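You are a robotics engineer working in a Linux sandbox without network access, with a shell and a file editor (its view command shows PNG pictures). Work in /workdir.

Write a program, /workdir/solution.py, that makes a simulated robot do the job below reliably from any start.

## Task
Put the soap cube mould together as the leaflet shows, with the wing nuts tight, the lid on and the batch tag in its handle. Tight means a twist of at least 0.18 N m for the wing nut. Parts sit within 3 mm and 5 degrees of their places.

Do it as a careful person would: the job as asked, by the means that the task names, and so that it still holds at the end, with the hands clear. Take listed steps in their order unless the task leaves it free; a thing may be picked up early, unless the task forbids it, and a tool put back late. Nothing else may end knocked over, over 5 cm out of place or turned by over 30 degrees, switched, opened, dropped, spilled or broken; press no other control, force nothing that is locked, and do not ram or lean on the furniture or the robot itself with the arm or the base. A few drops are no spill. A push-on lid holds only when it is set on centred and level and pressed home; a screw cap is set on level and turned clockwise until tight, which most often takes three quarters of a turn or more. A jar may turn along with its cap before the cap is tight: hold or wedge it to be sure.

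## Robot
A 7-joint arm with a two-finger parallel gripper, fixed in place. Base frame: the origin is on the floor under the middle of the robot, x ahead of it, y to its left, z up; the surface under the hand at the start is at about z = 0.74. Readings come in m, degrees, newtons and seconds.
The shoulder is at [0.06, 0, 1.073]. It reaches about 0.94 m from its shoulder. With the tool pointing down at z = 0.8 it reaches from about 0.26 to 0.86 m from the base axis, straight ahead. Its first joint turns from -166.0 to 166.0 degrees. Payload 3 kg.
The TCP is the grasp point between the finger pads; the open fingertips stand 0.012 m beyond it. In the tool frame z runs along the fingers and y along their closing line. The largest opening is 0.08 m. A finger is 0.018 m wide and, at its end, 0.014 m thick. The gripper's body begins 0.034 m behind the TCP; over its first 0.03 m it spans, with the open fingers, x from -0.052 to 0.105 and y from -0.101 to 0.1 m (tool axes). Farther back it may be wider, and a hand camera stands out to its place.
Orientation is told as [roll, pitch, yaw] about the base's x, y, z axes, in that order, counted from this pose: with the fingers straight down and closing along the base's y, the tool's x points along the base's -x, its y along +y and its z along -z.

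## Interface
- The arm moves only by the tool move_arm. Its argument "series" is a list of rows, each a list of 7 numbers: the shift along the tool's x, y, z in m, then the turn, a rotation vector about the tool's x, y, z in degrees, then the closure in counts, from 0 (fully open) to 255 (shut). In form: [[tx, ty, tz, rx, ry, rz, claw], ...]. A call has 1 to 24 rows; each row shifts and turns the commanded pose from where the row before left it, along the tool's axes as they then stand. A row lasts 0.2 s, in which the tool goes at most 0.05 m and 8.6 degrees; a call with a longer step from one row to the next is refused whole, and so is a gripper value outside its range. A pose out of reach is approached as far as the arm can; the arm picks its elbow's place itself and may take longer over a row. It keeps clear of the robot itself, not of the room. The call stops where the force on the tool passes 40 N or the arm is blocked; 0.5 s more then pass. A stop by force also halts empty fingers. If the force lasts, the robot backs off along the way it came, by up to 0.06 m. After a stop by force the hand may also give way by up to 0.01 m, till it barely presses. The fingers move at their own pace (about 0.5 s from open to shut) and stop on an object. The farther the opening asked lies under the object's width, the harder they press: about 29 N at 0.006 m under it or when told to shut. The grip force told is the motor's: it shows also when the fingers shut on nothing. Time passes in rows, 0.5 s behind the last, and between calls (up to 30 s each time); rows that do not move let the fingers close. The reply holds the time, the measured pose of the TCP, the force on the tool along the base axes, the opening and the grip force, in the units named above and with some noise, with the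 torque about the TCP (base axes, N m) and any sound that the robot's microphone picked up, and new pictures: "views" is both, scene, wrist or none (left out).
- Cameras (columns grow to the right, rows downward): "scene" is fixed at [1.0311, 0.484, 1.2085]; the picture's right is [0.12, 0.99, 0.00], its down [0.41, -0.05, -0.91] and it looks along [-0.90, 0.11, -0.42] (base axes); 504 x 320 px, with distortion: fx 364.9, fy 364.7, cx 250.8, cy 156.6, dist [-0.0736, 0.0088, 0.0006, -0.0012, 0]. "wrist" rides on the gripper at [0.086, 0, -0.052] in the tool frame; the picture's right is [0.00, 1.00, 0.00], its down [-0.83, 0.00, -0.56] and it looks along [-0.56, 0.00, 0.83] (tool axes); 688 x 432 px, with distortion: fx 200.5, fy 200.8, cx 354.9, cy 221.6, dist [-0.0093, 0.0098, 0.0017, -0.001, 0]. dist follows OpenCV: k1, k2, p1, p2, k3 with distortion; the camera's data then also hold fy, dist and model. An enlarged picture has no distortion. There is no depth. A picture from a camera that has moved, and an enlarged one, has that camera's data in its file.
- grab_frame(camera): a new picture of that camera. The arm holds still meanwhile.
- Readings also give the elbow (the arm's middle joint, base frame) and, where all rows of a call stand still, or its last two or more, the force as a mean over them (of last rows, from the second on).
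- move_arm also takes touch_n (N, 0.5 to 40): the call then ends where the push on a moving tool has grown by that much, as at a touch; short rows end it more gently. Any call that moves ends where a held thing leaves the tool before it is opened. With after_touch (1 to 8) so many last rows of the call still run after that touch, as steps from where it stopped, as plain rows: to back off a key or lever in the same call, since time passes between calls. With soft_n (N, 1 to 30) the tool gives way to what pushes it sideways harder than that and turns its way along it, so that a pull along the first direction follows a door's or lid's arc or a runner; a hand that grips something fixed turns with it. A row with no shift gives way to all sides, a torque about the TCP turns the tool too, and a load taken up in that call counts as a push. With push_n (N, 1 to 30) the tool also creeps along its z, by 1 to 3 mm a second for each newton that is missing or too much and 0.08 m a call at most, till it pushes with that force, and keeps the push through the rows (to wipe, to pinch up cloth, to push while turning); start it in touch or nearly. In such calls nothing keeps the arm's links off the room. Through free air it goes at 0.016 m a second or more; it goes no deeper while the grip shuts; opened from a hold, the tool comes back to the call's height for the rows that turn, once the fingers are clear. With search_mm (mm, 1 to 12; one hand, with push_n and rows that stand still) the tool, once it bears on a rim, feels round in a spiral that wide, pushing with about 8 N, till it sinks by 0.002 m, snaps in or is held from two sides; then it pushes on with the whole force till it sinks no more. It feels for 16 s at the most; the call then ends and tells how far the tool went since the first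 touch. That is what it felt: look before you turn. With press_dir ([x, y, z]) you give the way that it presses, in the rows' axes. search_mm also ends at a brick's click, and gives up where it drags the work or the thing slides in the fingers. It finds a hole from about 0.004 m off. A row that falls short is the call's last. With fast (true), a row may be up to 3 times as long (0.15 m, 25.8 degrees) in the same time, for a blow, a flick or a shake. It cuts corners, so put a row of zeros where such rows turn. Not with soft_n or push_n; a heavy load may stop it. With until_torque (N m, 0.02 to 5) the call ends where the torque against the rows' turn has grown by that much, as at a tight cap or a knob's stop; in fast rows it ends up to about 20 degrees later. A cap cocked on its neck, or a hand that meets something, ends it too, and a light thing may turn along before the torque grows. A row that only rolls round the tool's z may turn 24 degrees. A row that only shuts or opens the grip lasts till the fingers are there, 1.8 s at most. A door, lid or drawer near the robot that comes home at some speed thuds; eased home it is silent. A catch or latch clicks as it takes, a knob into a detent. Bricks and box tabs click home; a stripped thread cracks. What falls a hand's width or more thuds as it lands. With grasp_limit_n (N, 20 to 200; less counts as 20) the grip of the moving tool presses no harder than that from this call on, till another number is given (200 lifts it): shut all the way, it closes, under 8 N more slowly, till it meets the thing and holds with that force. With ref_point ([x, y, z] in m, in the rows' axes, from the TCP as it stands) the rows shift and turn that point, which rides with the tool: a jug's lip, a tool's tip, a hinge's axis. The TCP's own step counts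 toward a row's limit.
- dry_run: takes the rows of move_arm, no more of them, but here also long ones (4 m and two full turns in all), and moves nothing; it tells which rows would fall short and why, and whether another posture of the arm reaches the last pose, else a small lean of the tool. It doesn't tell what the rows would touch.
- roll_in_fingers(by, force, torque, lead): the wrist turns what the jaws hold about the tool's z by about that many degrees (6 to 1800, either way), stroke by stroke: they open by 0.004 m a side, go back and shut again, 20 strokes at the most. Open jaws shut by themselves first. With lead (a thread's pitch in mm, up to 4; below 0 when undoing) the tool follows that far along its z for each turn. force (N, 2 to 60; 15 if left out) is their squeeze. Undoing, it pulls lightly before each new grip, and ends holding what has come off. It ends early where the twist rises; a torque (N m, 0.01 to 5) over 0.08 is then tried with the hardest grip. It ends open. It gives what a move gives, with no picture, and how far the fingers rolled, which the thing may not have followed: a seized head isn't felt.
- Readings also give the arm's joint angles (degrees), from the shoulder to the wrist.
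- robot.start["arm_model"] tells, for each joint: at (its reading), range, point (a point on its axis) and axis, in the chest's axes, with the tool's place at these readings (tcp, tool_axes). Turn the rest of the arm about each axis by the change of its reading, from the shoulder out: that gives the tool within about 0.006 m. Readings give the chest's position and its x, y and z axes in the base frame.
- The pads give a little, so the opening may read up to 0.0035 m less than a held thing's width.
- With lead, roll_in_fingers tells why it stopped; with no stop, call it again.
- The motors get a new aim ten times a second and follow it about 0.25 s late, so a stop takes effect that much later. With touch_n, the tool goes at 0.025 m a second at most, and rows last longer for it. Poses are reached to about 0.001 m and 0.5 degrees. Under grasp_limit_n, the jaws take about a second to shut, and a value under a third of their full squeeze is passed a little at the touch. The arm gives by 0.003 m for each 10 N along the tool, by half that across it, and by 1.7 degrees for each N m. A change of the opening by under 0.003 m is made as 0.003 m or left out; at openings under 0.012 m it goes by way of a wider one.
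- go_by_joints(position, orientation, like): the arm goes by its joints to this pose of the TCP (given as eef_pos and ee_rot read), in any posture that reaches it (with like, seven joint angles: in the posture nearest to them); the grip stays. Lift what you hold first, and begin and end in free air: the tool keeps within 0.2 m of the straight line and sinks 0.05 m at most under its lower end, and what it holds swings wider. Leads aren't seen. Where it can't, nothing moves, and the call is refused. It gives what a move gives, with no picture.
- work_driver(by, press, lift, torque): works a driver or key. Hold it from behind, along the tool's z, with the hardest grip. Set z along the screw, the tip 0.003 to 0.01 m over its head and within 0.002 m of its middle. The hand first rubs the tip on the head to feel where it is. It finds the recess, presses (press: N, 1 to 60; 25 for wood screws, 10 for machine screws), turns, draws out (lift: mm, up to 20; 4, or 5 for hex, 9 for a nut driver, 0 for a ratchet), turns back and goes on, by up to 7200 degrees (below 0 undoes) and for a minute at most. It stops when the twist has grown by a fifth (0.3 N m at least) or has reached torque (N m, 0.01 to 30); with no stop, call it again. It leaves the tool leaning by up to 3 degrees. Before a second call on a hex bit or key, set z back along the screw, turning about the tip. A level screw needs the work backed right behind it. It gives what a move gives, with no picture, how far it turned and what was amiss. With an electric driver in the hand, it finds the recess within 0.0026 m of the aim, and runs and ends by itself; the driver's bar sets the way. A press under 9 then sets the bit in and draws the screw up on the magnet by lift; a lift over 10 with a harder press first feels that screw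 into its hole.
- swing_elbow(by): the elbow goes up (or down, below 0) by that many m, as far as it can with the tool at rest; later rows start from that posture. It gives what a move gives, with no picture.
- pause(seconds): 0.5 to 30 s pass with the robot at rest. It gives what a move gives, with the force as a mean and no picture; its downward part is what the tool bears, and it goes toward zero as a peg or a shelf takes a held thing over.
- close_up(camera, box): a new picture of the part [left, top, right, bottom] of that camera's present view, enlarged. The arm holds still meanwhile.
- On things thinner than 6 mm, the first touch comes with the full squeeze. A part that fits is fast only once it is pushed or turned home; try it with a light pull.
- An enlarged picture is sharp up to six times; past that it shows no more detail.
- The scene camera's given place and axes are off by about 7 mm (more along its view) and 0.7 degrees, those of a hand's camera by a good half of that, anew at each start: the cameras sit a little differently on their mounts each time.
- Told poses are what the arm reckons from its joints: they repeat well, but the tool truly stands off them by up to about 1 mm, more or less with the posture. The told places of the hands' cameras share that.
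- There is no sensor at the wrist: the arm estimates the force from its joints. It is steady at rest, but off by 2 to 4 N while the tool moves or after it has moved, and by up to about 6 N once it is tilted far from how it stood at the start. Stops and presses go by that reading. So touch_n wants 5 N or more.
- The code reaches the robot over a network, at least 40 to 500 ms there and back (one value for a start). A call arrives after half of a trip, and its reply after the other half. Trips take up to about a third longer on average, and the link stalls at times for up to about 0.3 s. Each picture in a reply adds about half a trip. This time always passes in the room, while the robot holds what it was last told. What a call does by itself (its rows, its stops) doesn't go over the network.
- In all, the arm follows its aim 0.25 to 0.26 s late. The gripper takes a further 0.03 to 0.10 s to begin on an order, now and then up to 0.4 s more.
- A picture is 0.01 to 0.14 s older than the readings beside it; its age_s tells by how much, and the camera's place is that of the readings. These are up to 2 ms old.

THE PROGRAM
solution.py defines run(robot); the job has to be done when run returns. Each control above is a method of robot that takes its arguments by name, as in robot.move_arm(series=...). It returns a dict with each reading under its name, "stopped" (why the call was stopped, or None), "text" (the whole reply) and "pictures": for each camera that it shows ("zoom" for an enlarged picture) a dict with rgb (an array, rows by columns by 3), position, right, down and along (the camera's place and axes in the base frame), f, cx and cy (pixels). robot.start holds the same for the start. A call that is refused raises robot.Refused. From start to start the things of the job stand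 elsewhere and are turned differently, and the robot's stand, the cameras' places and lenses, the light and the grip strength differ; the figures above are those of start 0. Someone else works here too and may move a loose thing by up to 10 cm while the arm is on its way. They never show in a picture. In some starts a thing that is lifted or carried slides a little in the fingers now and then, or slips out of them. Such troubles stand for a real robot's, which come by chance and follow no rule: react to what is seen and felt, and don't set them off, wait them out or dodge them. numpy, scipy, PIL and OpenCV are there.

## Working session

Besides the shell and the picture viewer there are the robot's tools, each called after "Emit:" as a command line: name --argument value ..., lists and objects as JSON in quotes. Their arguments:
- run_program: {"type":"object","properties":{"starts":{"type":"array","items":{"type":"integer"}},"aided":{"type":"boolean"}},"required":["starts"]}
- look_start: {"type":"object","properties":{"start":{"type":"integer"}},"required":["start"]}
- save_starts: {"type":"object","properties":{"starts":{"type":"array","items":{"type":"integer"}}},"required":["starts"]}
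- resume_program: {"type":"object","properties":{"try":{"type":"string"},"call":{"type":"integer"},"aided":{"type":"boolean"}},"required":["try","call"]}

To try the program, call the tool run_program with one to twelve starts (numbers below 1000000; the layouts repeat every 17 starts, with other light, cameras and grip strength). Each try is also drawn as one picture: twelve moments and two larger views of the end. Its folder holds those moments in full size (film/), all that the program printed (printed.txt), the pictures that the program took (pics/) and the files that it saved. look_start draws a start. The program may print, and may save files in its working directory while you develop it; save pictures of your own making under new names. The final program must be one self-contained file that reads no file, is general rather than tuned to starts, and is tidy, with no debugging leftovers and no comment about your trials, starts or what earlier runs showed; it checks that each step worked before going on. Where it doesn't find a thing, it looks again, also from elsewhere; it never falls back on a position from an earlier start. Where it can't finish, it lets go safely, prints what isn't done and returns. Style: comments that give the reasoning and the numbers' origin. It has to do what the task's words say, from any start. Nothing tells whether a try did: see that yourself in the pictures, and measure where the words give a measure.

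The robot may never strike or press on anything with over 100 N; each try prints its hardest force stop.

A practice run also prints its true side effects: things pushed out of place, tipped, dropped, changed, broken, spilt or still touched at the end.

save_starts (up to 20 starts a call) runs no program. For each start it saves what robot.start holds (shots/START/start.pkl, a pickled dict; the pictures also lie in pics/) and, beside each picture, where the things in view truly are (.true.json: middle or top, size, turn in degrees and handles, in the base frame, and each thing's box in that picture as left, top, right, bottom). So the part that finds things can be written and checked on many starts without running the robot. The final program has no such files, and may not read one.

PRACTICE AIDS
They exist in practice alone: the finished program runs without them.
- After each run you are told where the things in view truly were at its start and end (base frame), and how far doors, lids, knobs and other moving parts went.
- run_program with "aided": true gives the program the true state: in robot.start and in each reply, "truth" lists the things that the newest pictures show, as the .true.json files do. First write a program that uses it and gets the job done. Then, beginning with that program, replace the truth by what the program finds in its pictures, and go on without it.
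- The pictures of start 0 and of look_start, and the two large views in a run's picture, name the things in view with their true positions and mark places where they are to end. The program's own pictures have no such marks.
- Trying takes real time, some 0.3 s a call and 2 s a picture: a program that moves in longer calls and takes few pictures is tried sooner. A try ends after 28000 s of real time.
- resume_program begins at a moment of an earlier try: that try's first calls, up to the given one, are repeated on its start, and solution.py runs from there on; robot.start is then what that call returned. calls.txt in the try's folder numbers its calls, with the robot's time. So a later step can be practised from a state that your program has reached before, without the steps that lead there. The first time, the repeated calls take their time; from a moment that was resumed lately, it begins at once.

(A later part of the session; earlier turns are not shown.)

```bash
cd /workdir && cat src/h_build.py
```

```text
# ------------------------------------------------------------------------- parts that drop into place

class Builder:
    """Takes the parts that drop into their seats, and puts them there."""
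    TOUCH = 10       # N; the force reading wanders by up to 4 N in a move
    HOME = 2.2 * MM  # the task allows 3 mm, and the height of a part's end is measured to about 0.8 mm
    # A part that catches is lifted a little and let down again, off by these (mm, mm, degrees). The arm
    # meets a pose to about 0.5 mm, which is about the play; along a thin plate the cameras can be 1.5 mm off.
    NUDGES = np.concatenate([size * np.array((
        (0, 0, 0), (0, 0, 0), (0, 0, 0), (0, 1, 0), (0, -1, 0), (1, 0, 0), (-1, 0, 0), (0, 0, 0.6), (0, 0, -0.6),
        (1, 1, 0), (-1, -1, 0), (1, -1, 0), (-1, 1, 0))) for size in ((0.7, 0.7, 0.7), (1.6, 1, 1))])
    # On the studs' ledge a part has 1.1 mm of play, twice that under it. Slid to and fro (mm along it, across it
    # and down, at 3 N a mm) it finds the way; the grip's give takes up half of such a stroke.
    ZIGZAG = ((0, 0, -1), (0, 2.5, -2), (0, -2.5, -2.5), (1.5, 2.5, -3), (1.5, -2.5, -3.5), (-1.5, 2.5, -4),
              (-1.5, -2.5, -4.5), (0, 0, -5))

    def __init__(self, arm, bench):
        self.arm, self.bench = arm, bench
        self.doubted = set()  # the kinds of part that seemed shifted, and have been searched for since

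    def put_in(self, seat, again):
        """On a second try the seat is looked at first: the part may have slipped out of the fingers over it."""
        arm, bench = self.arm, self.bench
        part = None
        if again:
            arm.travel(arm.overhead(max((bench.base @ seat.place @ way @ DOWN for way in BOTH_WAYS), key=arm.wrist_room)))
            part = self.take_home(seat, bench.see_in_seat(seat))
            if part is None:
                bench.survey()
        part = part or self.take_home(seat, self.fetch(seat))
        if part is None:
            raise Trouble(f'the {seat.shape.name} has not stayed in its seat')
        foot = standing((*part.place[:2, 3], seat.place[2, 3]), yaw_of(part.place))
        bench.built.append(Part(seat.shape, foot, seat.place))

    def take_home(self, seat, seen):
        """Grips a part that is seen to hang in its guides, and takes it the rest of the way.

        Returns it once it is home; None if there is none to be had there.
        """
        arm, bench = self.arm, self.bench
        for _ in range(4):
            if seen is None or seat.height_of(seen.place) < self.HOME:
                return seen
            part = Part(seat.shape, bench.base @ seen.place, fallen=True)
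            planned = plan(arm, part, HOLDS[seat.shape], bench.base @ bench.target(seat), BOTH_WAYS[:1], 0, bench.obstacles())
            if not planned:
                return None
            grasp, way = planned
            dbg('===== again', seat.shape.name, 'grasp', round(grasp.along * 1e3), grasp.pitch, grasp.roll, grasp.height * 1e3)
            self.close_on(part, grasp)
            if not arm.holds(grasp.width):
                arm.release()
                return None
            seen = self.insert(seat, way, *bench.see_in_hand(seat.shape, inv(grasp.tool)))
        raise Trouble(f'the {seat.shape.name} hangs in its guides')

    def fetch(self, seat):
        """Takes a part from the table to its seat. Returns what is seen in the seat afterwards."""
        bench = self.bench
        if seat.shape is LONG_WALL:
            self.make_room()
        # The fingers that reach past a bar's foot come to stand on the short wall, so it may be let go 7 mm early.
        target = raised(bench.base @ bench.target(seat), 0.007 if seat.shape is BAR else 0)

        def effort(part):
            """The upper of two goes first, then a fallen one, then one that needs no turning round, then the nearest."""
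            swing = min(abs(wrap(yaw_of(target @ way) - yaw_of(part.place))) for way in seat.ways)
            on_top = any(other.stands_over(part.middle(), 0) and other.middle()[2] < part.middle()[2] for other in like)
            return not on_top, not part.fallen, swing > 120, distance(part.place, target)

        like = [part for part in bench.loose if part.shape is seat.shape]
        if not like:
            raise Trouble(f'no {seat.shape.name} was found')
        part = min(like, key=effort)
        bench.loose.remove(part)
        moves = 0
        while not (planned := plan(self.arm, part, HOLDS[seat.shape], target, seat.ways, seat.entry, bench.obstacles())):
            moves += 1
            if moves > 4:
                raise Trouble(f'no grasp on the {seat.shape.name} serves at its seat')
            part = self.rearrange(part)
        grasp, way = planned
        dbg('=====', seat.shape.name, 'grasp', round(grasp.along * 1e3), grasp.pitch, grasp.roll, grasp.height * 1e3, 'yaw', round(tool_yaw(grasp.at(part))), 'way', yaw_of(way), 'fallen' * part.fallen, 't', self.arm.reply['t'])
        self.take(part, grasp)
        return self.insert(seat, way, *bench.bring(seat.shape, inv(grasp.tool), raised(bench.target(seat), seat.entry + 0.02) @ way))

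    def make_room(self):
        """Beside a standing wall the hand can't get down to a bar, so such a bar is first laid across the other one."""
        arm, bench = self.arm, self.bench
        walls = [Part(seat.shape, bench.base @ seat.place) for seat in WALLS_AND_DIVIDERS if seat.shape is LONG_WALL]
        bars = [part for part in bench.loose if part.shape is BAR]
        shut_in = [bar for bar in bars if not any(grasps_on(arm, bar, HOLDS[BAR], walls))]
        if len(shut_in) != 1 or len(bars) != 2:
            return
        bar, lower = shut_in[0], next(part for part in bars if part not in shut_in)
        # 7 mm off the middle, it is still well balanced, and the fingers pass the lower bar nearer to its own middle.
        target = lower.place @ shift(z=BAR_HEIGHT * MM) @ turn('z', 90) @ shift(0.007)
        bench.loose.remove(bar)
        planned = not lower.fallen and plan(arm, bar, HOLDS[BAR], target, BOTH_WAYS, 0, bench.obstacles())
        if not planned:
            bench.loose.append(self.rearrange(bar))
            return
        grasp, way = planned
        dbg('===== make room', round(grasp.along * 1e3), grasp.pitch, grasp.roll, grasp.height * 1e3)
        self.take(bar, grasp)
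        tool = target @ way @ grasp.tool
        arm.travel(raised(tool, 0.015))
        if not arm.holds(grasp.width):
            raise Trouble('a clamp bar has slipped out of the fingers')
        arm.move(raised(tool, -2 * MM), speed=0.025, touch_n=6)
        arm.release()
        bench.loose.append(Part(BAR, target @ way))

    def plan_lay_out(self, part):
        """How to take a part as it lies to the free end of the table.

        Lying on a face, it can only be pinched by its edges. It is left with its top over the table's edge, where
        the fingers get at both faces. A wall, bar or lid that is the right way up is set on its foot. Any other
        is let go leaning by 30 degrees, so that it falls on a face.
        Returns the part as a box, the grasp, the tool's pose for setting it down, and whether it is then to be slid out.
        """
        bench, shape = self.bench, part.shape
        for quarter, box, hold in boxes_of(part):
            on_face = quarter[2, 1] == 1 and shape is not BAR
            stays = on_face or quarter[2, 2] == 1 and shape not in RACKS
            yard = bench.table.place @ shift(max(0.07, box.shape.size[0] / 2 + 0.008), 0.035 if on_face else 0.09)
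            if shape is LONG_WALL:
                # There are only 0.23 m between mat and counter, so it lies askew, with one end off the table.
                yard = bench.table.place @ standing((0.086, 0.006 if on_face else 0.025, 0), 7)
            # The plan leaves 12 mm under the part, which may slide or swivel in the fingers.
            target = yard @ shift(z=0.012) @ (turn('z', 180) if stays else turn('x', -30))
            if planned := plan(self.arm, box, hold, target, BOTH_WAYS[:1] if on_face else BOTH_WAYS, 0.03, bench.obstacles()):
                grasp, way = planned
                dbg('===== lay out', shape.name, 'on face', on_face, 'stays', stays, 'grasp', round(grasp.along * 1e3), grasp.pitch, grasp.roll, grasp.height * 1e3, 'yaw', round(tool_yaw(grasp.at(box))))
                return box, grasp, target @ way @ grasp.tool, on_face and shape is not LONG_WALL
        return None

    def lay_out(self, box, grasp, setting, slide_out):
        arm, bench = self.arm, self.bench
        self.take(box, grasp, by_edges=grasp.flat)
        arm.travel(raised(setting, 0.03), setting)
        arm.move(raised(setting, -0.018), speed=0.012, touch_n=6)
        dbg('  set down', mmdeg(to_step(inv(setting) @ arm.tool)), arm.force, arm.opening * 1e3)
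        arm.move(raised(arm.aim, MM))  # or the fingertips would scrape the table as they open
        arm.release()
        if slide_out:
            # Now that it lies flat, it is pinched afresh and slid out till its middle is 5 mm from the edge.
            arm.move(raised(setting, -0.019), speed=0.006, touch_n=5)
            arm.move(raised(arm.aim, 0.5 * MM))
            arm.grip(grasp.opening, gently=True)
            dbg('  pinched', arm.opening * 1e3, arm.force, arm.tool[2, 3] * 1e3)
            arm.move(shift(*-0.03 * bench.table.place[:3, 1]) @ arm.aim, speed=0.03, rest=1)
            arm.release()
        arm.move(arm.aim @ shift(z=-0.03), speed=0.05)
        return (setting @ inv(grasp.tool))[:3, 3]

    def plan_drag(self, part):
        """The shortest slide that leaves a part level with room for a grasp, and the tool's pose for pressing on its top."""
        arm, bench, obstacles = self.arm, self.bench, self.bench.obstacles()
        _, box, hold = next(boxes_of(part))
        dip = min(part.gap_to(obstacles), 0) - 2 * MM  # as measured, it may dip into what it lies on
        top = [apply(box.place, box.shape.size * (along, 0, 1)) for along in (0, 0.2, -0.2, 0.4, -0.4)]
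        presses = [standing(point, yaw) @ turn('y', lean) @ shift(-np.sign(lean) * FINGER_SIDE, 0, FINGER_END) @ DOWN
                   for point, lean, yaw in itertools.product(top, (0, 12, -12, 24, -24, 36, -36), range(0, 360, 15))]
        presses = [tool for tool in presses if hand_clear(tool, 0, obstacles, MM) and arm.reaches(tool)]
        ways = [turn('z', yaw_of(box.place) + way)[:3, 0] for way in range(0, 360, 15)]
        safe_inset = min(0.05, bench.inset(part.middle()) - 0.004)

        @functools.lru_cache(None)
        def lying(way, steps):
            return levelled(box.moved(0.004 * steps * ways[way]), bench.grounds(), obstacles)

        @functools.lru_cache(None)
        def passes(way, steps):
            slide = 0.004 * steps * ways[way]
            return not steps or (passes(way, steps - 1) and bench.inset(part.middle() + slide) > safe_inset
                                 and (part.moved(slide).gap_to(obstacles) > dip or lying(way, steps) is not None))

        def serves(way, steps):
            return (passes(way, steps) and lying(way, steps) is not None and is_borne(lying(way, steps), obstacles)
                    and any(grasps_on(arm, lying(way, steps), hold._replace(highers=hold.highers[-1:], rolls=(0,)), obstacles)))

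        for least, way in itertools.product(range(3, 48, 2), range(len(ways))) if presses else ():
            if serves(way, least):
                # It goes up to 12 mm farther than it has to.
                steps = next(steps for steps in range(least + 3, 0, -1) if serves(way, steps))
                slides = np.outer(np.linspace(0.004, 0.004 * steps, 5), ways[way])
                for tool in presses:
                    if all(hand_clear(shift(*slide) @ tool, 0, obstacles, MM) for slide in slides) and arm.reaches(shift(*slides[-1]) @ tool):
                        dbg('===== drag', part.shape.name, 'by', slides[-1] * 1e3, 'lean', tilt_of(tool @ DOWN), 'yaw', tool_yaw(tool), 'at', apply(inv(box.place), tool[:3, 3]) * 1e3)
                        return tool, slides[-1]
        return None

    def drag(self, tool, slide):
        """Slides a part along under the shut fingers, whose rubber holds it better than the ground does."""
        arm = self.arm
        arm.travel(arm.within_reach(raised(tool, 0.07)), tool)
        arm.jaws(0)
        arm.move(raised(tool, -0.005), speed=0.015, touch_n=6)
        dbg('  on top', mmdeg(to_step(inv(tool) @ arm.tool)), arm.force)
        arm.move(shift(*slide) @ arm.aim, speed=0.04, push_n=7)
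        dbg('  dragged', (arm.tool[:3, 3] - tool[:3, 3]) * 1e3, arm.force)
        arm.aim = arm.tool
        arm.move(arm.within_reach(arm.aim @ shift(z=-0.04)), touch_n=self.TOUCH)

    def rearrange(self, part):
        """Moves a part that no grasp takes to its seat as it lies. Returns it as it is found afterwards."""
        if planned := self.plan_lay_out(part):
            spot = self.lay_out(*planned)
        elif planned := self.plan_drag(part):
            self.drag(*planned)
            spot = part.middle() + planned[1]
        else:
            raise Trouble(f'the hand finds no room at the {part.shape.name}')
        self.bench.moved_to[part.shape] = [spot]
        found, support = self.bench.measure(part.shape, spot)
        if support < 0.6:
            raise Trouble(f'the {part.shape.name} is not where it was moved to')
        return found

    def look_again(self, part, grasp):
        """A last look, from over everything and from beside the part: seen edge on, a plate doesn't show where it ends."""
        arm, tool = self.arm, grasp.at(part)
        lookouts = (shift(*side * part.place[:3, 1]) @ raised(tool, self.bench.mat[2, 3] + 0.13 - tool[2, 3]) for side in (-0.05, 0.05))
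        arm.travel(arm.within_reach(min(lookouts, key=lambda pose: abs(arm.spare_reach(pose) - arm.EASY_SPARE))), tool)
        arm.jaws(0.05)
        fit = fit_standing(part, [arm.look(part.corners())], self.bench.around())
        dbg('  part ', mmdeg(fit.freedoms[0].step), fit.support, fit.cross_support, len(fit.weights))
        shifted = fit.cross_support < 0.66 and part.shape not in self.doubted
        if shifted or fit.support < 0.6 or abs(wrap(yaw_of(fit.place) - yaw_of(part.place))) > 90:
            self.doubted.add(part.shape)
            raise Trouble(f'the {part.shape.name} is not where it was')
        part.place = upright(fit.place)

    def close_on(self, part, grasp, by_edges=False):
        """Grips a part. For a pinch by its edges the fingers go on by up to 4.5 mm, till they meet the ground."""
        arm, tool = self.arm, grasp.at(part)
        before = arm.within_reach(tool @ shift(z=-0.025))
        if part.fallen:
            arm.travel(arm.overhead(before), tool)
        arm.jaws(grasp.opening + (0 if grasp.flat else 0.08 * np.sin(np.radians(abs(grasp.roll)))))
        above = arm.within_reach(raised(before, 0.045))
        # The room round a fallen part is less well known, so there the whole way down ends at a touch.
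        stopped = arm.move(above, before, **({'touch_n': 1.5 * self.TOUCH} if part.fallen else {}))
        if stopped or arm.move(tool, speed=0.025, touch_n=self.TOUCH, rest=1) and distance(arm.tool, tool) > 2 * MM:
            self.bench.note_snag(tool, grasp.opening)
            raise Trouble(f'the fingers met something beside the {part.shape.name}')
        if by_edges:
            arm.move(arm.within_reach(tool @ shift(z=4.5 * MM)), speed=0.006, touch_n=5)
            dbg('  at ground', mmdeg(to_step(inv(tool) @ arm.tool)), arm.force)
        arm.grip(grasp.opening, gently=by_edges)

    def take(self, part, grasp, by_edges=False):
        """Grips a part and lifts it clear."""
        arm = self.arm
        if not part.fallen:
            self.look_again(part, grasp)
        self.close_on(part, grasp, by_edges)
        if part.fallen and any(part.moved((0, 0, z)).gap_to(self.bench.mould()) < -2 * MM for z in np.arange(0.015, 0.06, 0.004)):
            # It lies partly under a bar, and is first drawn out.
            outward = turn('z', heading(part.middle() - self.bench.base[:3, 3]))[:3, 0]
            arm.move(arm.within_reach(shift(*0.04 * outward) @ raised(arm.aim, 0.003)), touch_n=self.TOUCH)
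        # A plate comes out of its rack the way that it leans.
        tool = grasp.at(part)
        held = tool @ inv(grasp.tool)
        up = (held if part.shape in RACKS and tilt_of(held) < 20 else np.eye(4))[:3, 2]
        arm.move(arm.within_reach(shift(*0.025 * up) @ arm.aim), speed=0.04)
        dbg('  lifted', arm.opening * 1e3, arm.force, arm.torque)
        if not arm.holds(grasp.width, 3 * MM if by_edges else 0):
            raise Trouble(f'the fingers missed the {part.shape.name}')
        if abs(tool[2, 1]) > 0.5:
            # The hand is turned upright before it goes over anything.
            arm.rise()
            arm.travel(arm.within_reach(tool_pose(arm.aim[:3, 3], tool_yaw(tool))))

    def insert(self, seat, way, base, in_hand):
        """Lowers the held part into its seat and lets go. Returns what is seen in the seat then.

        A part that catches at one end swivels between the pads under less force than the arm can feel.
        So it first goes slowly a little way into its guides, and goes on once both ends are seen to be in.
        """
        arm, bench = self.arm, self.bench

        def lowest():
            """How low the part can go, if fingers that reach past its foot are to stay clear of what it will stand on."""
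            return 1.2 * MM - apply(inv(in_hand), FINGER_CORNERS)[:, 2].min()

        def tool_over(height, nudge):
            off = standing((nudge[0] * MM, nudge[1] * MM, max(height, lowest())), nudge[2])
            return base @ bench.target(seat) @ off @ way @ inv(in_hand)

        def higher_end():
            return seat.height_of(inv(base) @ arm.tool @ in_hand)

        for nudge in self.NUDGES:
            height = min(higher_end(), seat.entry)
            inside = height < seat.past + 0.003
            start = min(height + 0.003, seat.past) if inside else height + 0.003
            arm.move(arm.within_reach(tool_over(start, nudge)), speed=0.06, touch_n=2 * self.TOUCH, rest=1)
            if inside:
                # A stop takes effect 0.25 s late, so the last of the way is slow.
                if not arm.move(tool_over(0.004, nudge), speed=0.025, touch_n=self.TOUCH):
                    arm.move(tool_over(-0.003, nudge), speed=0.01, touch_n=self.TOUCH)
            elif abs(height - seat.ledge) < 0.003:
                arm.move(*(tool_over(seat.ledge + z * MM, np.add(nudge, (x, y, 0))) for x, y, z in self.ZIGZAG), speed=0.007, rest=1)
            else:
                arm.move(tool_over(seat.past, nudge), speed=0.012, touch_n=self.TOUCH)
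            base, in_hand = bench.see_in_hand(seat.shape, in_hand)
            dbg('  down ', nudge, mmdeg(to_step(inv(base @ bench.target(seat) @ way) @ arm.tool @ in_hand)), arm.force, 'lowest', lowest() * 1e3)
            if higher_end() < max(lowest(), 0) + self.HOME:
                arm.release()
                arm.move(arm.within_reach(raised(arm.aim, 0.03)), arm.overhead(arm.aim), rest=1)
                return bench.see_in_seat(seat)
        arm.move(arm.within_reach(raised(arm.aim, seat.entry + 0.01 - higher_end())), speed=0.05)
        raise Trouble(f'the {seat.shape.name} would not go in')
```

```bash
cd /workdir && cat src/c_vision.py
```

```text
# --------------------------------------------------------------------------- pictures and edge fits

def told_camera(picture):
    axes = np.array([picture['right'], picture['down'], picture['along']]).T
    return pose(picture['position'], Rotation.from_matrix(axes).as_matrix())


class View:
    """A picture with its camera's pose, the tool's pose at the time, and the hand's bulk in it."""

    def __init__(self, picture, camera, tool=None, opening=0.0):
        self.rgb = np.asarray(picture['rgb'], np.float32)
        self.focal = np.array([picture['f'], picture.get('fy', picture['f'])])
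        self.centre = np.array([picture['cx'], picture['cy']])
        self.dist = picture.get('dist')
        self.extent = np.array(self.rgb.shape[1::-1])
        self.camera, self.tool = camera, tool
        self.hand = np.zeros((0, Shape.FACES, 4))
        if tool is not None:
            # 1 mm oversize, so that no edge of the hand is taken for a part's.
            solids = Part(draw_hand(round(opening / MM)), tool).solids() - (0, 0, 0, MM)
            self.hand = solids[(solids @ camera[:, 3]).max(axis=1) > 0]

    @property
    def eye(self):
        return self.camera[:3, 3]

    def project(self, points):
        local = (np.asarray(points) - self.eye) @ self.camera[:3, :3]
        # What lies behind the camera is thrown far out of the picture.
        xy = np.where(local[..., 2:] > 0.005, local[..., :2] / np.maximum(local[..., 2:], 0.005), 9.0)
        if self.dist is not None:
            k1, k2, p1, p2 = self.dist[:4]
            x, y = xy[..., 0], xy[..., 1]
            r = np.minimum(x * x + y * y, 2.0 * np.sum((self.extent / 2 / self.focal) ** 2))
            gain = 1 + k1 * r + k2 * r * r
            xy = np.stack([x * gain + 2 * p1 * x * y + p2 * (r + 2 * x * x),
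                           y * gain + 2 * p2 * x * y + p1 * (r + 2 * y * y)], -1)
        return xy * self.focal + self.centre

    def ground(self, pixels, level):
        """The points at this height that the pixels show (in a picture without distortion)."""
        flat = (pixels - self.centre) / self.focal
        rays = np.concatenate([flat, np.ones_like(flat[..., :1])], axis=-1) @ self.camera[:3, :3].T
        return self.eye + rays * ((level - self.eye[2]) / np.minimum(rays[..., 2], -0.1))[..., None]

    def per_mm(self, point):
        return self.focal[0] * MM / np.linalg.norm(point - self.eye)

    def edge_chart(self, per_mm, blur):
        """The direction of the colour step at each pixel, doubled, so that it is the same from dark to light as from
        light to dark. A clear step counts as 1 however strong it is; then all is blurred by so many mm."""
        down, across = np.gradient(cv2.GaussianBlur(self.rgb, None, 0.3 * per_mm), axis=(0, 1))
        doubled = np.sum((across + 1j * down) ** 2, axis=-1) * (per_mm / (np.linalg.norm(self.rgb, axis=-1) + 40)) ** 2
        return ndimage.gaussian_filter(doubled / (np.abs(doubled) + 0.08 ** 2), blur * per_mm).astype(np.complex64)

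    def inside(self, pixels, margin=2):
        return np.all((pixels > margin) & (pixels < self.extent - 1 - margin), axis=-1)

    def sample(self, pixels):
        """Colours at a two-dimensional array of pixels."""
        return cv2.remap(self.rgb, pixels.astype(np.float32), None, cv2.INTER_LINEAR, borderMode=cv2.BORDER_REPLICATE)

    def shows(self, pixels):
        """Which pixels lie in the picture and not on the hand, which is looked for at every fourth one."""
        grid = np.stack(np.meshgrid(*(np.arange(0, size + 4, 4) for size in self.extent)), axis=-1)
        rays = np.dstack([(grid - self.centre) / self.focal, np.ones(grid.shape[:2])])
        on_hand = self.hidden(apply(self.camera, rays.reshape(-1, 3)), self.hand).reshape(grid.shape[:2])
        column, row = np.moveaxis(np.rint(np.clip(pixels, 0, self.extent) / 4).astype(int), -1, 0)
        return self.inside(pixels) & ~ndimage.binary_dilation(on_hand)[row, column]

    def hidden(self, points, solids):
        """Which points have one of the solids between them and the camera."""
        if not len(solids):
            return np.zeros(len(points), bool)
        start = (solids[..., :3] @ self.eye + solids[..., 3]).astype(np.float32)
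        rate = ((points - self.eye) @ solids[..., :3].reshape(-1, 3).T).astype(np.float32).reshape(-1, *start.shape)
        crossing = -start / np.where(np.abs(rate) < 1e-9, np.float32(1e-9), rate)
        enter = np.where(rate <= -1e-9, crossing, 0).max(axis=2)
        leave = np.where(rate > -1e-9, crossing, 1).min(axis=2)
        return (np.maximum(enter, 0) < np.minimum(leave, 1)).any(axis=1)


class Edges:
    """The visible edge pieces of some parts in one view, and the colour steps found across each."""
    STEP = 0.5      # px between the samples of a profile
    FAINT = 0.012   # colour change per px, as a part of the brightness, that is just told from grain

    def __init__(self, view, parts, others, reach):
        self.view = view
        points, reaches, owners, crosswise = [], [], [], []
        for index, part in enumerate(parts):
            middles, halves = part.shape.edges(apply(inv(part.place), view.eye))
            points.append(apply(part.place, middles))
            reaches.append(halves @ part.place[:3, :3].T)
            owners.append(np.full(len(middles), index))
            crosswise.append(np.abs(unit(halves)[:, 0]) < 0.7)
        points, reaches, owners, crosswise = (np.concatenate(each) for each in (points, reaches, owners, crosswise))
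        pixels = view.project(points)
        along = view.project(points + reaches) - pixels
        keep = view.inside(pixels, 4) & (np.linalg.norm(along, axis=1) > 0.25)
        solids = np.concatenate([view.hand, *(part.solids() for part in [*parts, *others])])
        keep[keep] = ~view.hidden(points[keep], solids)
        self.points, self.pixels, self.owners, along = points[keep], pixels[keep], owners[keep], along[keep]
        self.normals, self.crosswise = unit(along[:, ::-1] * (1, -1)), crosswise[keep]
        self.pixel_size = np.linalg.norm(self.points - view.eye, axis=1) / view.focal[0]
        if keep.any():
            self._find_steps(along, min(60, 3 + reach / self.pixel_size.min()))

    def _find_steps(self, along, span):
        count = int(span / self.STEP) + 4
        self.offsets = np.arange(-count, count + 1) * self.STEP
        across = self.pixels[:, None] + self.offsets[:, None] * self.normals[:, None]
        profile = np.mean([self.view.sample(across + part * along[:, None]) for part in np.linspace(-1, 1, 5)], axis=0)
        slope = np.linalg.norm(ndimage.gaussian_filter1d(profile, 1.4, axis=1, order=1), axis=2) / self.STEP
        contrast = slope / (np.linalg.norm(profile, axis=2) + 40)
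        before, after = np.roll(slope, 1, axis=1), np.roll(slope, -1, axis=1)
        peak = (slope > before) & (slope >= after) & (contrast > 0.5 * self.FAINT) & self.view.inside(across)
        peak[:, [0, -1]] = False
        # A parabola through three samples places each step to about a twentieth of a pixel.
        self.steps = self.offsets + 0.5 * self.STEP * (before - after) / np.minimum(before - 2 * slope + after, -1e-6)
        self.strength = np.where(peak, contrast ** 2 / (contrast ** 2 + (2 * self.FAINT) ** 2), 0)

    def jacobian(self, pivot):
        """How many px each piece moves across itself for a step (m, degrees) made in the pivot's frame."""
        local = apply(inv(pivot), self.points)
        moves = [np.tile(axis, (len(local), 1)) for axis in np.eye(3)]
        moves += [np.cross(axis, local) * np.pi / 180 for axis in np.eye(3)]
        tiny = 1e-5
        return np.stack([np.sum((self.view.project(self.points + tiny * move @ pivot[:3, :3].T) - self.pixels)
                                * self.normals, axis=1) / tiny for move in moves], axis=1)

    def votes(self, steps, jacobian, blur):
        """For each step, the sum of the strengths found where it would move the pieces."""
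        moving = np.any(jacobian, axis=1)
        width = np.maximum(0.7, blur / self.pixel_size[moving, None]) / self.STEP
        strength, table = self.strength[moving], self.strength[moving]
        for k in range(1, min(int(2.5 * width.max(initial=0)) + 1, len(self.offsets))):
            weight = np.exp(-0.5 * (k / width) ** 2)
            table[:, k:] = np.maximum(table[:, k:], weight * strength[:, :-k])
            table[:, :-k] = np.maximum(table[:, :-k], weight * strength[:, k:])
        moved = steps @ jacobian[moving].T.astype(np.float32)
        index = np.clip(np.rint((moved - self.offsets[0]) / self.STEP).astype(np.int32), 0, len(self.offsets) - 1)
        return table[np.arange(len(table)), index].sum(axis=-1)

    def match(self, moved, width):
        """The best step near each expected move: its distance from there (px) and its weight."""
        gaps = self.steps - moved[:, None]
        weights = self.strength * np.exp(-0.5 * np.minimum(gaps / np.reshape(width, (-1, 1)), 20) ** 2)
        rows, best = np.arange(len(moved)), weights.argmax(axis=1)
        return np.where(weights[rows, best] > 0, gaps[rows, best], 0), weights[rows, best]


class Freedom:
    """A way in which some parts may be off together, in all views or in just one.

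    `spread` is how far (m, degrees, along and about the pivot's axes) they may be expected to be off;
    a zero holds that direction. `search` is how far to try every pose first, which keeps a row of like
    edges from catching the fit.
    """

    def __init__(self, parts, spread, search=None, pivot=None, view=None):
        self.parts, self.view, self.search = parts, view, search
        self.pivot = parts[0].place if pivot is None else pivot
        self.spread = np.maximum(spread, 1e-7)
        self.step = np.zeros(6)

    @property
    def motion(self):
        return self.pivot @ from_step(self.step) @ inv(self.pivot)

    def moves(self, part, view):
        return part in self.parts and self.view in (None, view)


class Fit:
    """Moves parts by their freedoms until their edges lie on the colour steps in the views.

    The freedoms are searched in their order; `others` only hide edges.
    """

    def __init__(self, views, freedoms, others=()):
        self.views, self.freedoms, self.others = views, freedoms, others
        self.parts = list(dict.fromkeys(part for freedom in freedoms for part in freedom.parts))
        self.owners, self.weights, self.crosswise = np.zeros(0, int), np.zeros(0), np.zeros(0, bool)
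        for freedom in freedoms:
            if freedom.search is not None:
                self._search(freedom)
        for slack in (0.8 * MM, 0.25 * MM):
            self._settle(slack)

    def place_of(self, part, view=None):
        place = part.place
        for freedom in reversed(self.freedoms):
            if freedom.moves(part, view):
                place = freedom.motion @ place
        return place

    def found(self, parts):
        """How many visible edge pieces of these parts were found, and how many there are."""
        mine = np.isin(self.owners, [self.parts.index(part) for part in parts])
        return self.weights[mine].sum(), mine.sum()

    def support_of(self, parts):
        """The share of their visible edges that was found, 0 to 1; a handful of edges proves nothing."""
        found, count = self.found(parts)
        return found / max(count, 20)

    def merit_of(self, parts):
        """For choosing between poses: an edge that isn't found counts against one, or the one that shows most would win."""
        found, count = self.found(parts)
        return found - 0.36 * count

    @property
    def place(self):
        return self.place_of(self.parts[0])

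    @property
    def support(self):
        return self.support_of(self.parts)

    @property
    def cross_support(self):
        """The support of the edges across a part. Its long edges fit as well when it is shifted along them."""
        return self.weights[self.crosswise].sum() / max(self.crosswise.sum(), 4)

    def _edges(self, reach, freedoms):
        """For each view: the edges, and how they move with these freedoms."""
        for view in self.views:
            edges = Edges(view, [Part(part.shape, self.place_of(part, view)) for part in self.parts], self.others, reach)
            if len(edges.points):
                moved = (np.array([freedom.moves(part, view) for part in self.parts]) for freedom in freedoms)
                yield edges, np.hstack([edges.jacobian(freedom.motion @ freedom.pivot) * mask[edges.owners, None]
                                        for freedom, mask in zip(freedoms, moved)])

    def _search(self, freedom):
        arm = max(np.linalg.norm(part.shape.size[:2]) / 2 for part in freedom.parts) * np.pi / 180
        lengths = np.array(freedom.search) * (1, 1, 1, arm, arm, arm)
        # A grid of some 4000 poses, evenly spaced in what they move the edges by.
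        pitch = max(0.3 * MM, (np.prod(2 * lengths[lengths > 0]) / 4000) ** (1 / np.count_nonzero(lengths)))
        axes = [np.linspace(-far, far, 2 * int(np.ceil(length / pitch)) + 1) for far, length in zip(freedom.search, lengths)]
        grid = np.stack(np.meshgrid(*axes), -1).reshape(-1, 6).astype(np.float32)
        votes = -0.5 * np.sum((grid / freedom.spread) ** 2, axis=1)
        for edges, jacobian in self._edges(np.linalg.norm(lengths), [freedom]):
            votes += edges.votes(grid, jacobian, 0.6 * pitch)
        freedom.step = grid[np.argmax(votes)].astype(float)

    def _settle(self, slack):
        found = list(self._edges(3 * slack, self.freedoms))
        if not found:
            return
        steps = np.concatenate([freedom.step for freedom in self.freedoms])
        prior = np.diag(np.concatenate([freedom.spread for freedom in self.freedoms]) ** -2.0)
        change = np.zeros_like(steps)
        for narrowing in (1.5, 1.0, 1.0, 0.8, 0.7, 0.7):
            normal, pull = prior.copy(), -prior @ (steps + change)
            for edges, jacobian in found:
                gaps, weights = edges.match(jacobian @ change, narrowing * np.hypot(0.8, slack / edges.pixel_size))
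                # A step is placed to 0.4 px and drawn to 0.1 mm; neighbours share their errors, hence the 4.
                weights = weights / (4 * (0.4 ** 2 + (0.1 * MM / edges.pixel_size) ** 2))
                normal += (jacobian.T * weights) @ jacobian
                pull += (jacobian.T * weights) @ gaps
            change += np.linalg.solve(normal, pull)
        for freedom, step, doubt in zip(self.freedoms, change.reshape(-1, 6), np.diag(np.linalg.inv(normal)).reshape(-1, 6)):
            freedom.step, freedom.doubt = to_step(from_step(freedom.step) @ from_step(step)), np.sqrt(doubt)
        self.owners = np.concatenate([edges.owners for edges, _ in found])
        self.crosswise = np.concatenate([edges.crosswise for edges, _ in found])
        self.weights = np.concatenate([edges.match(jacobian @ change, np.hypot(1.0, 0.4 * MM / edges.pixel_size))[1]
                                       for edges, jacobian in found])


def fit_part(part, views, spread, search=None, others=()):
    return Fit(views, [Freedom([part], spread, search)], others)


def sight_base(view, guess):
    """The best fit of the base in the view of a camera that isn't calibrated, and may be 30 mm off.

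    Its distance shows least. At a wrong one, some studs fit by their wrong side, so nine distances are tried.
    A true fit finds over 0.8 of the edges, and such a false one up to 0.7.
    """
    spread, fits = (0.01, 0.01, 0.01, 0.7, 0.7, 0.7), []
    rough = fit_part(Part(BASE, guess), [view], (0.015, 0.015, 0.015, 0.7, 0.7, 0.7), (0.035, 0.035, 0.03, 0, 0, 0)).place
    for depth in np.linspace(-0.04, 0.04, 9):
        place = shift(*depth * unit(rough[:3, 3] - view.eye)) @ rough
        for search in ((0.008, 0.008, 0.004, 0, 0, 2), (0.002, 0.002, 0, 0.6, 0.6, 0)):
            fit = fit_part(Part(BASE, place), [view], spread, search)
            place = fit.place
        fits.append(fit)
    return max(fits, key=lambda fit: fit.support)


def calibrate(views, base, mount):
    """The hand camera's true pose on the tool and the base's pose, from views of the base."""
    fits = {view: sight_base(view, base) for view in views}
    least = max((fit.support for fit in fits.values()), default=0) - 0.15
    sightings = [(view.tool, inv(view.camera) @ fit.place) for view, fit in fits.items() if fit.support > max(least, 0.5)]
    if len(sightings) < 4:
        raise Trouble('the base was not seen well enough')

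    def misfits(steps):
        # The arm stands about 0.5 mm and 0.1 degree off its told pose; the camera 4 mm and 0.4 degree off its own.
        place, camera = base @ from_step(steps[:6]), mount @ from_step(steps[6:])
        offsets = [to_step(inv(tool) @ place @ inv(seen) @ inv(camera)) for tool, seen in sightings]
        return np.r_[np.ravel(offsets / np.repeat((0.5 * MM, 0.1), 3)), steps[6:] / np.repeat((4 * MM, 0.4), 3)]

    result = least_squares(misfits, np.zeros(12), x_scale=np.tile(np.repeat((MM, 0.1), 3), 2), loss='soft_l1')
    if np.abs(result.fun[:-6]).max() > 6:
        raise Trouble('the views of the base do not agree')
    dbg('  mount', mmdeg(result.x[6:]), 'base', (base @ from_step(result.x[:6]))[:3, 3] * 1e3, 'tilt', tilt_of(base @ from_step(result.x[:6])), 'rms', np.std(result.fun), np.abs(result.fun).max())
    return base @ from_step(result.x[:6]), mount @ from_step(result.x[6:])
```

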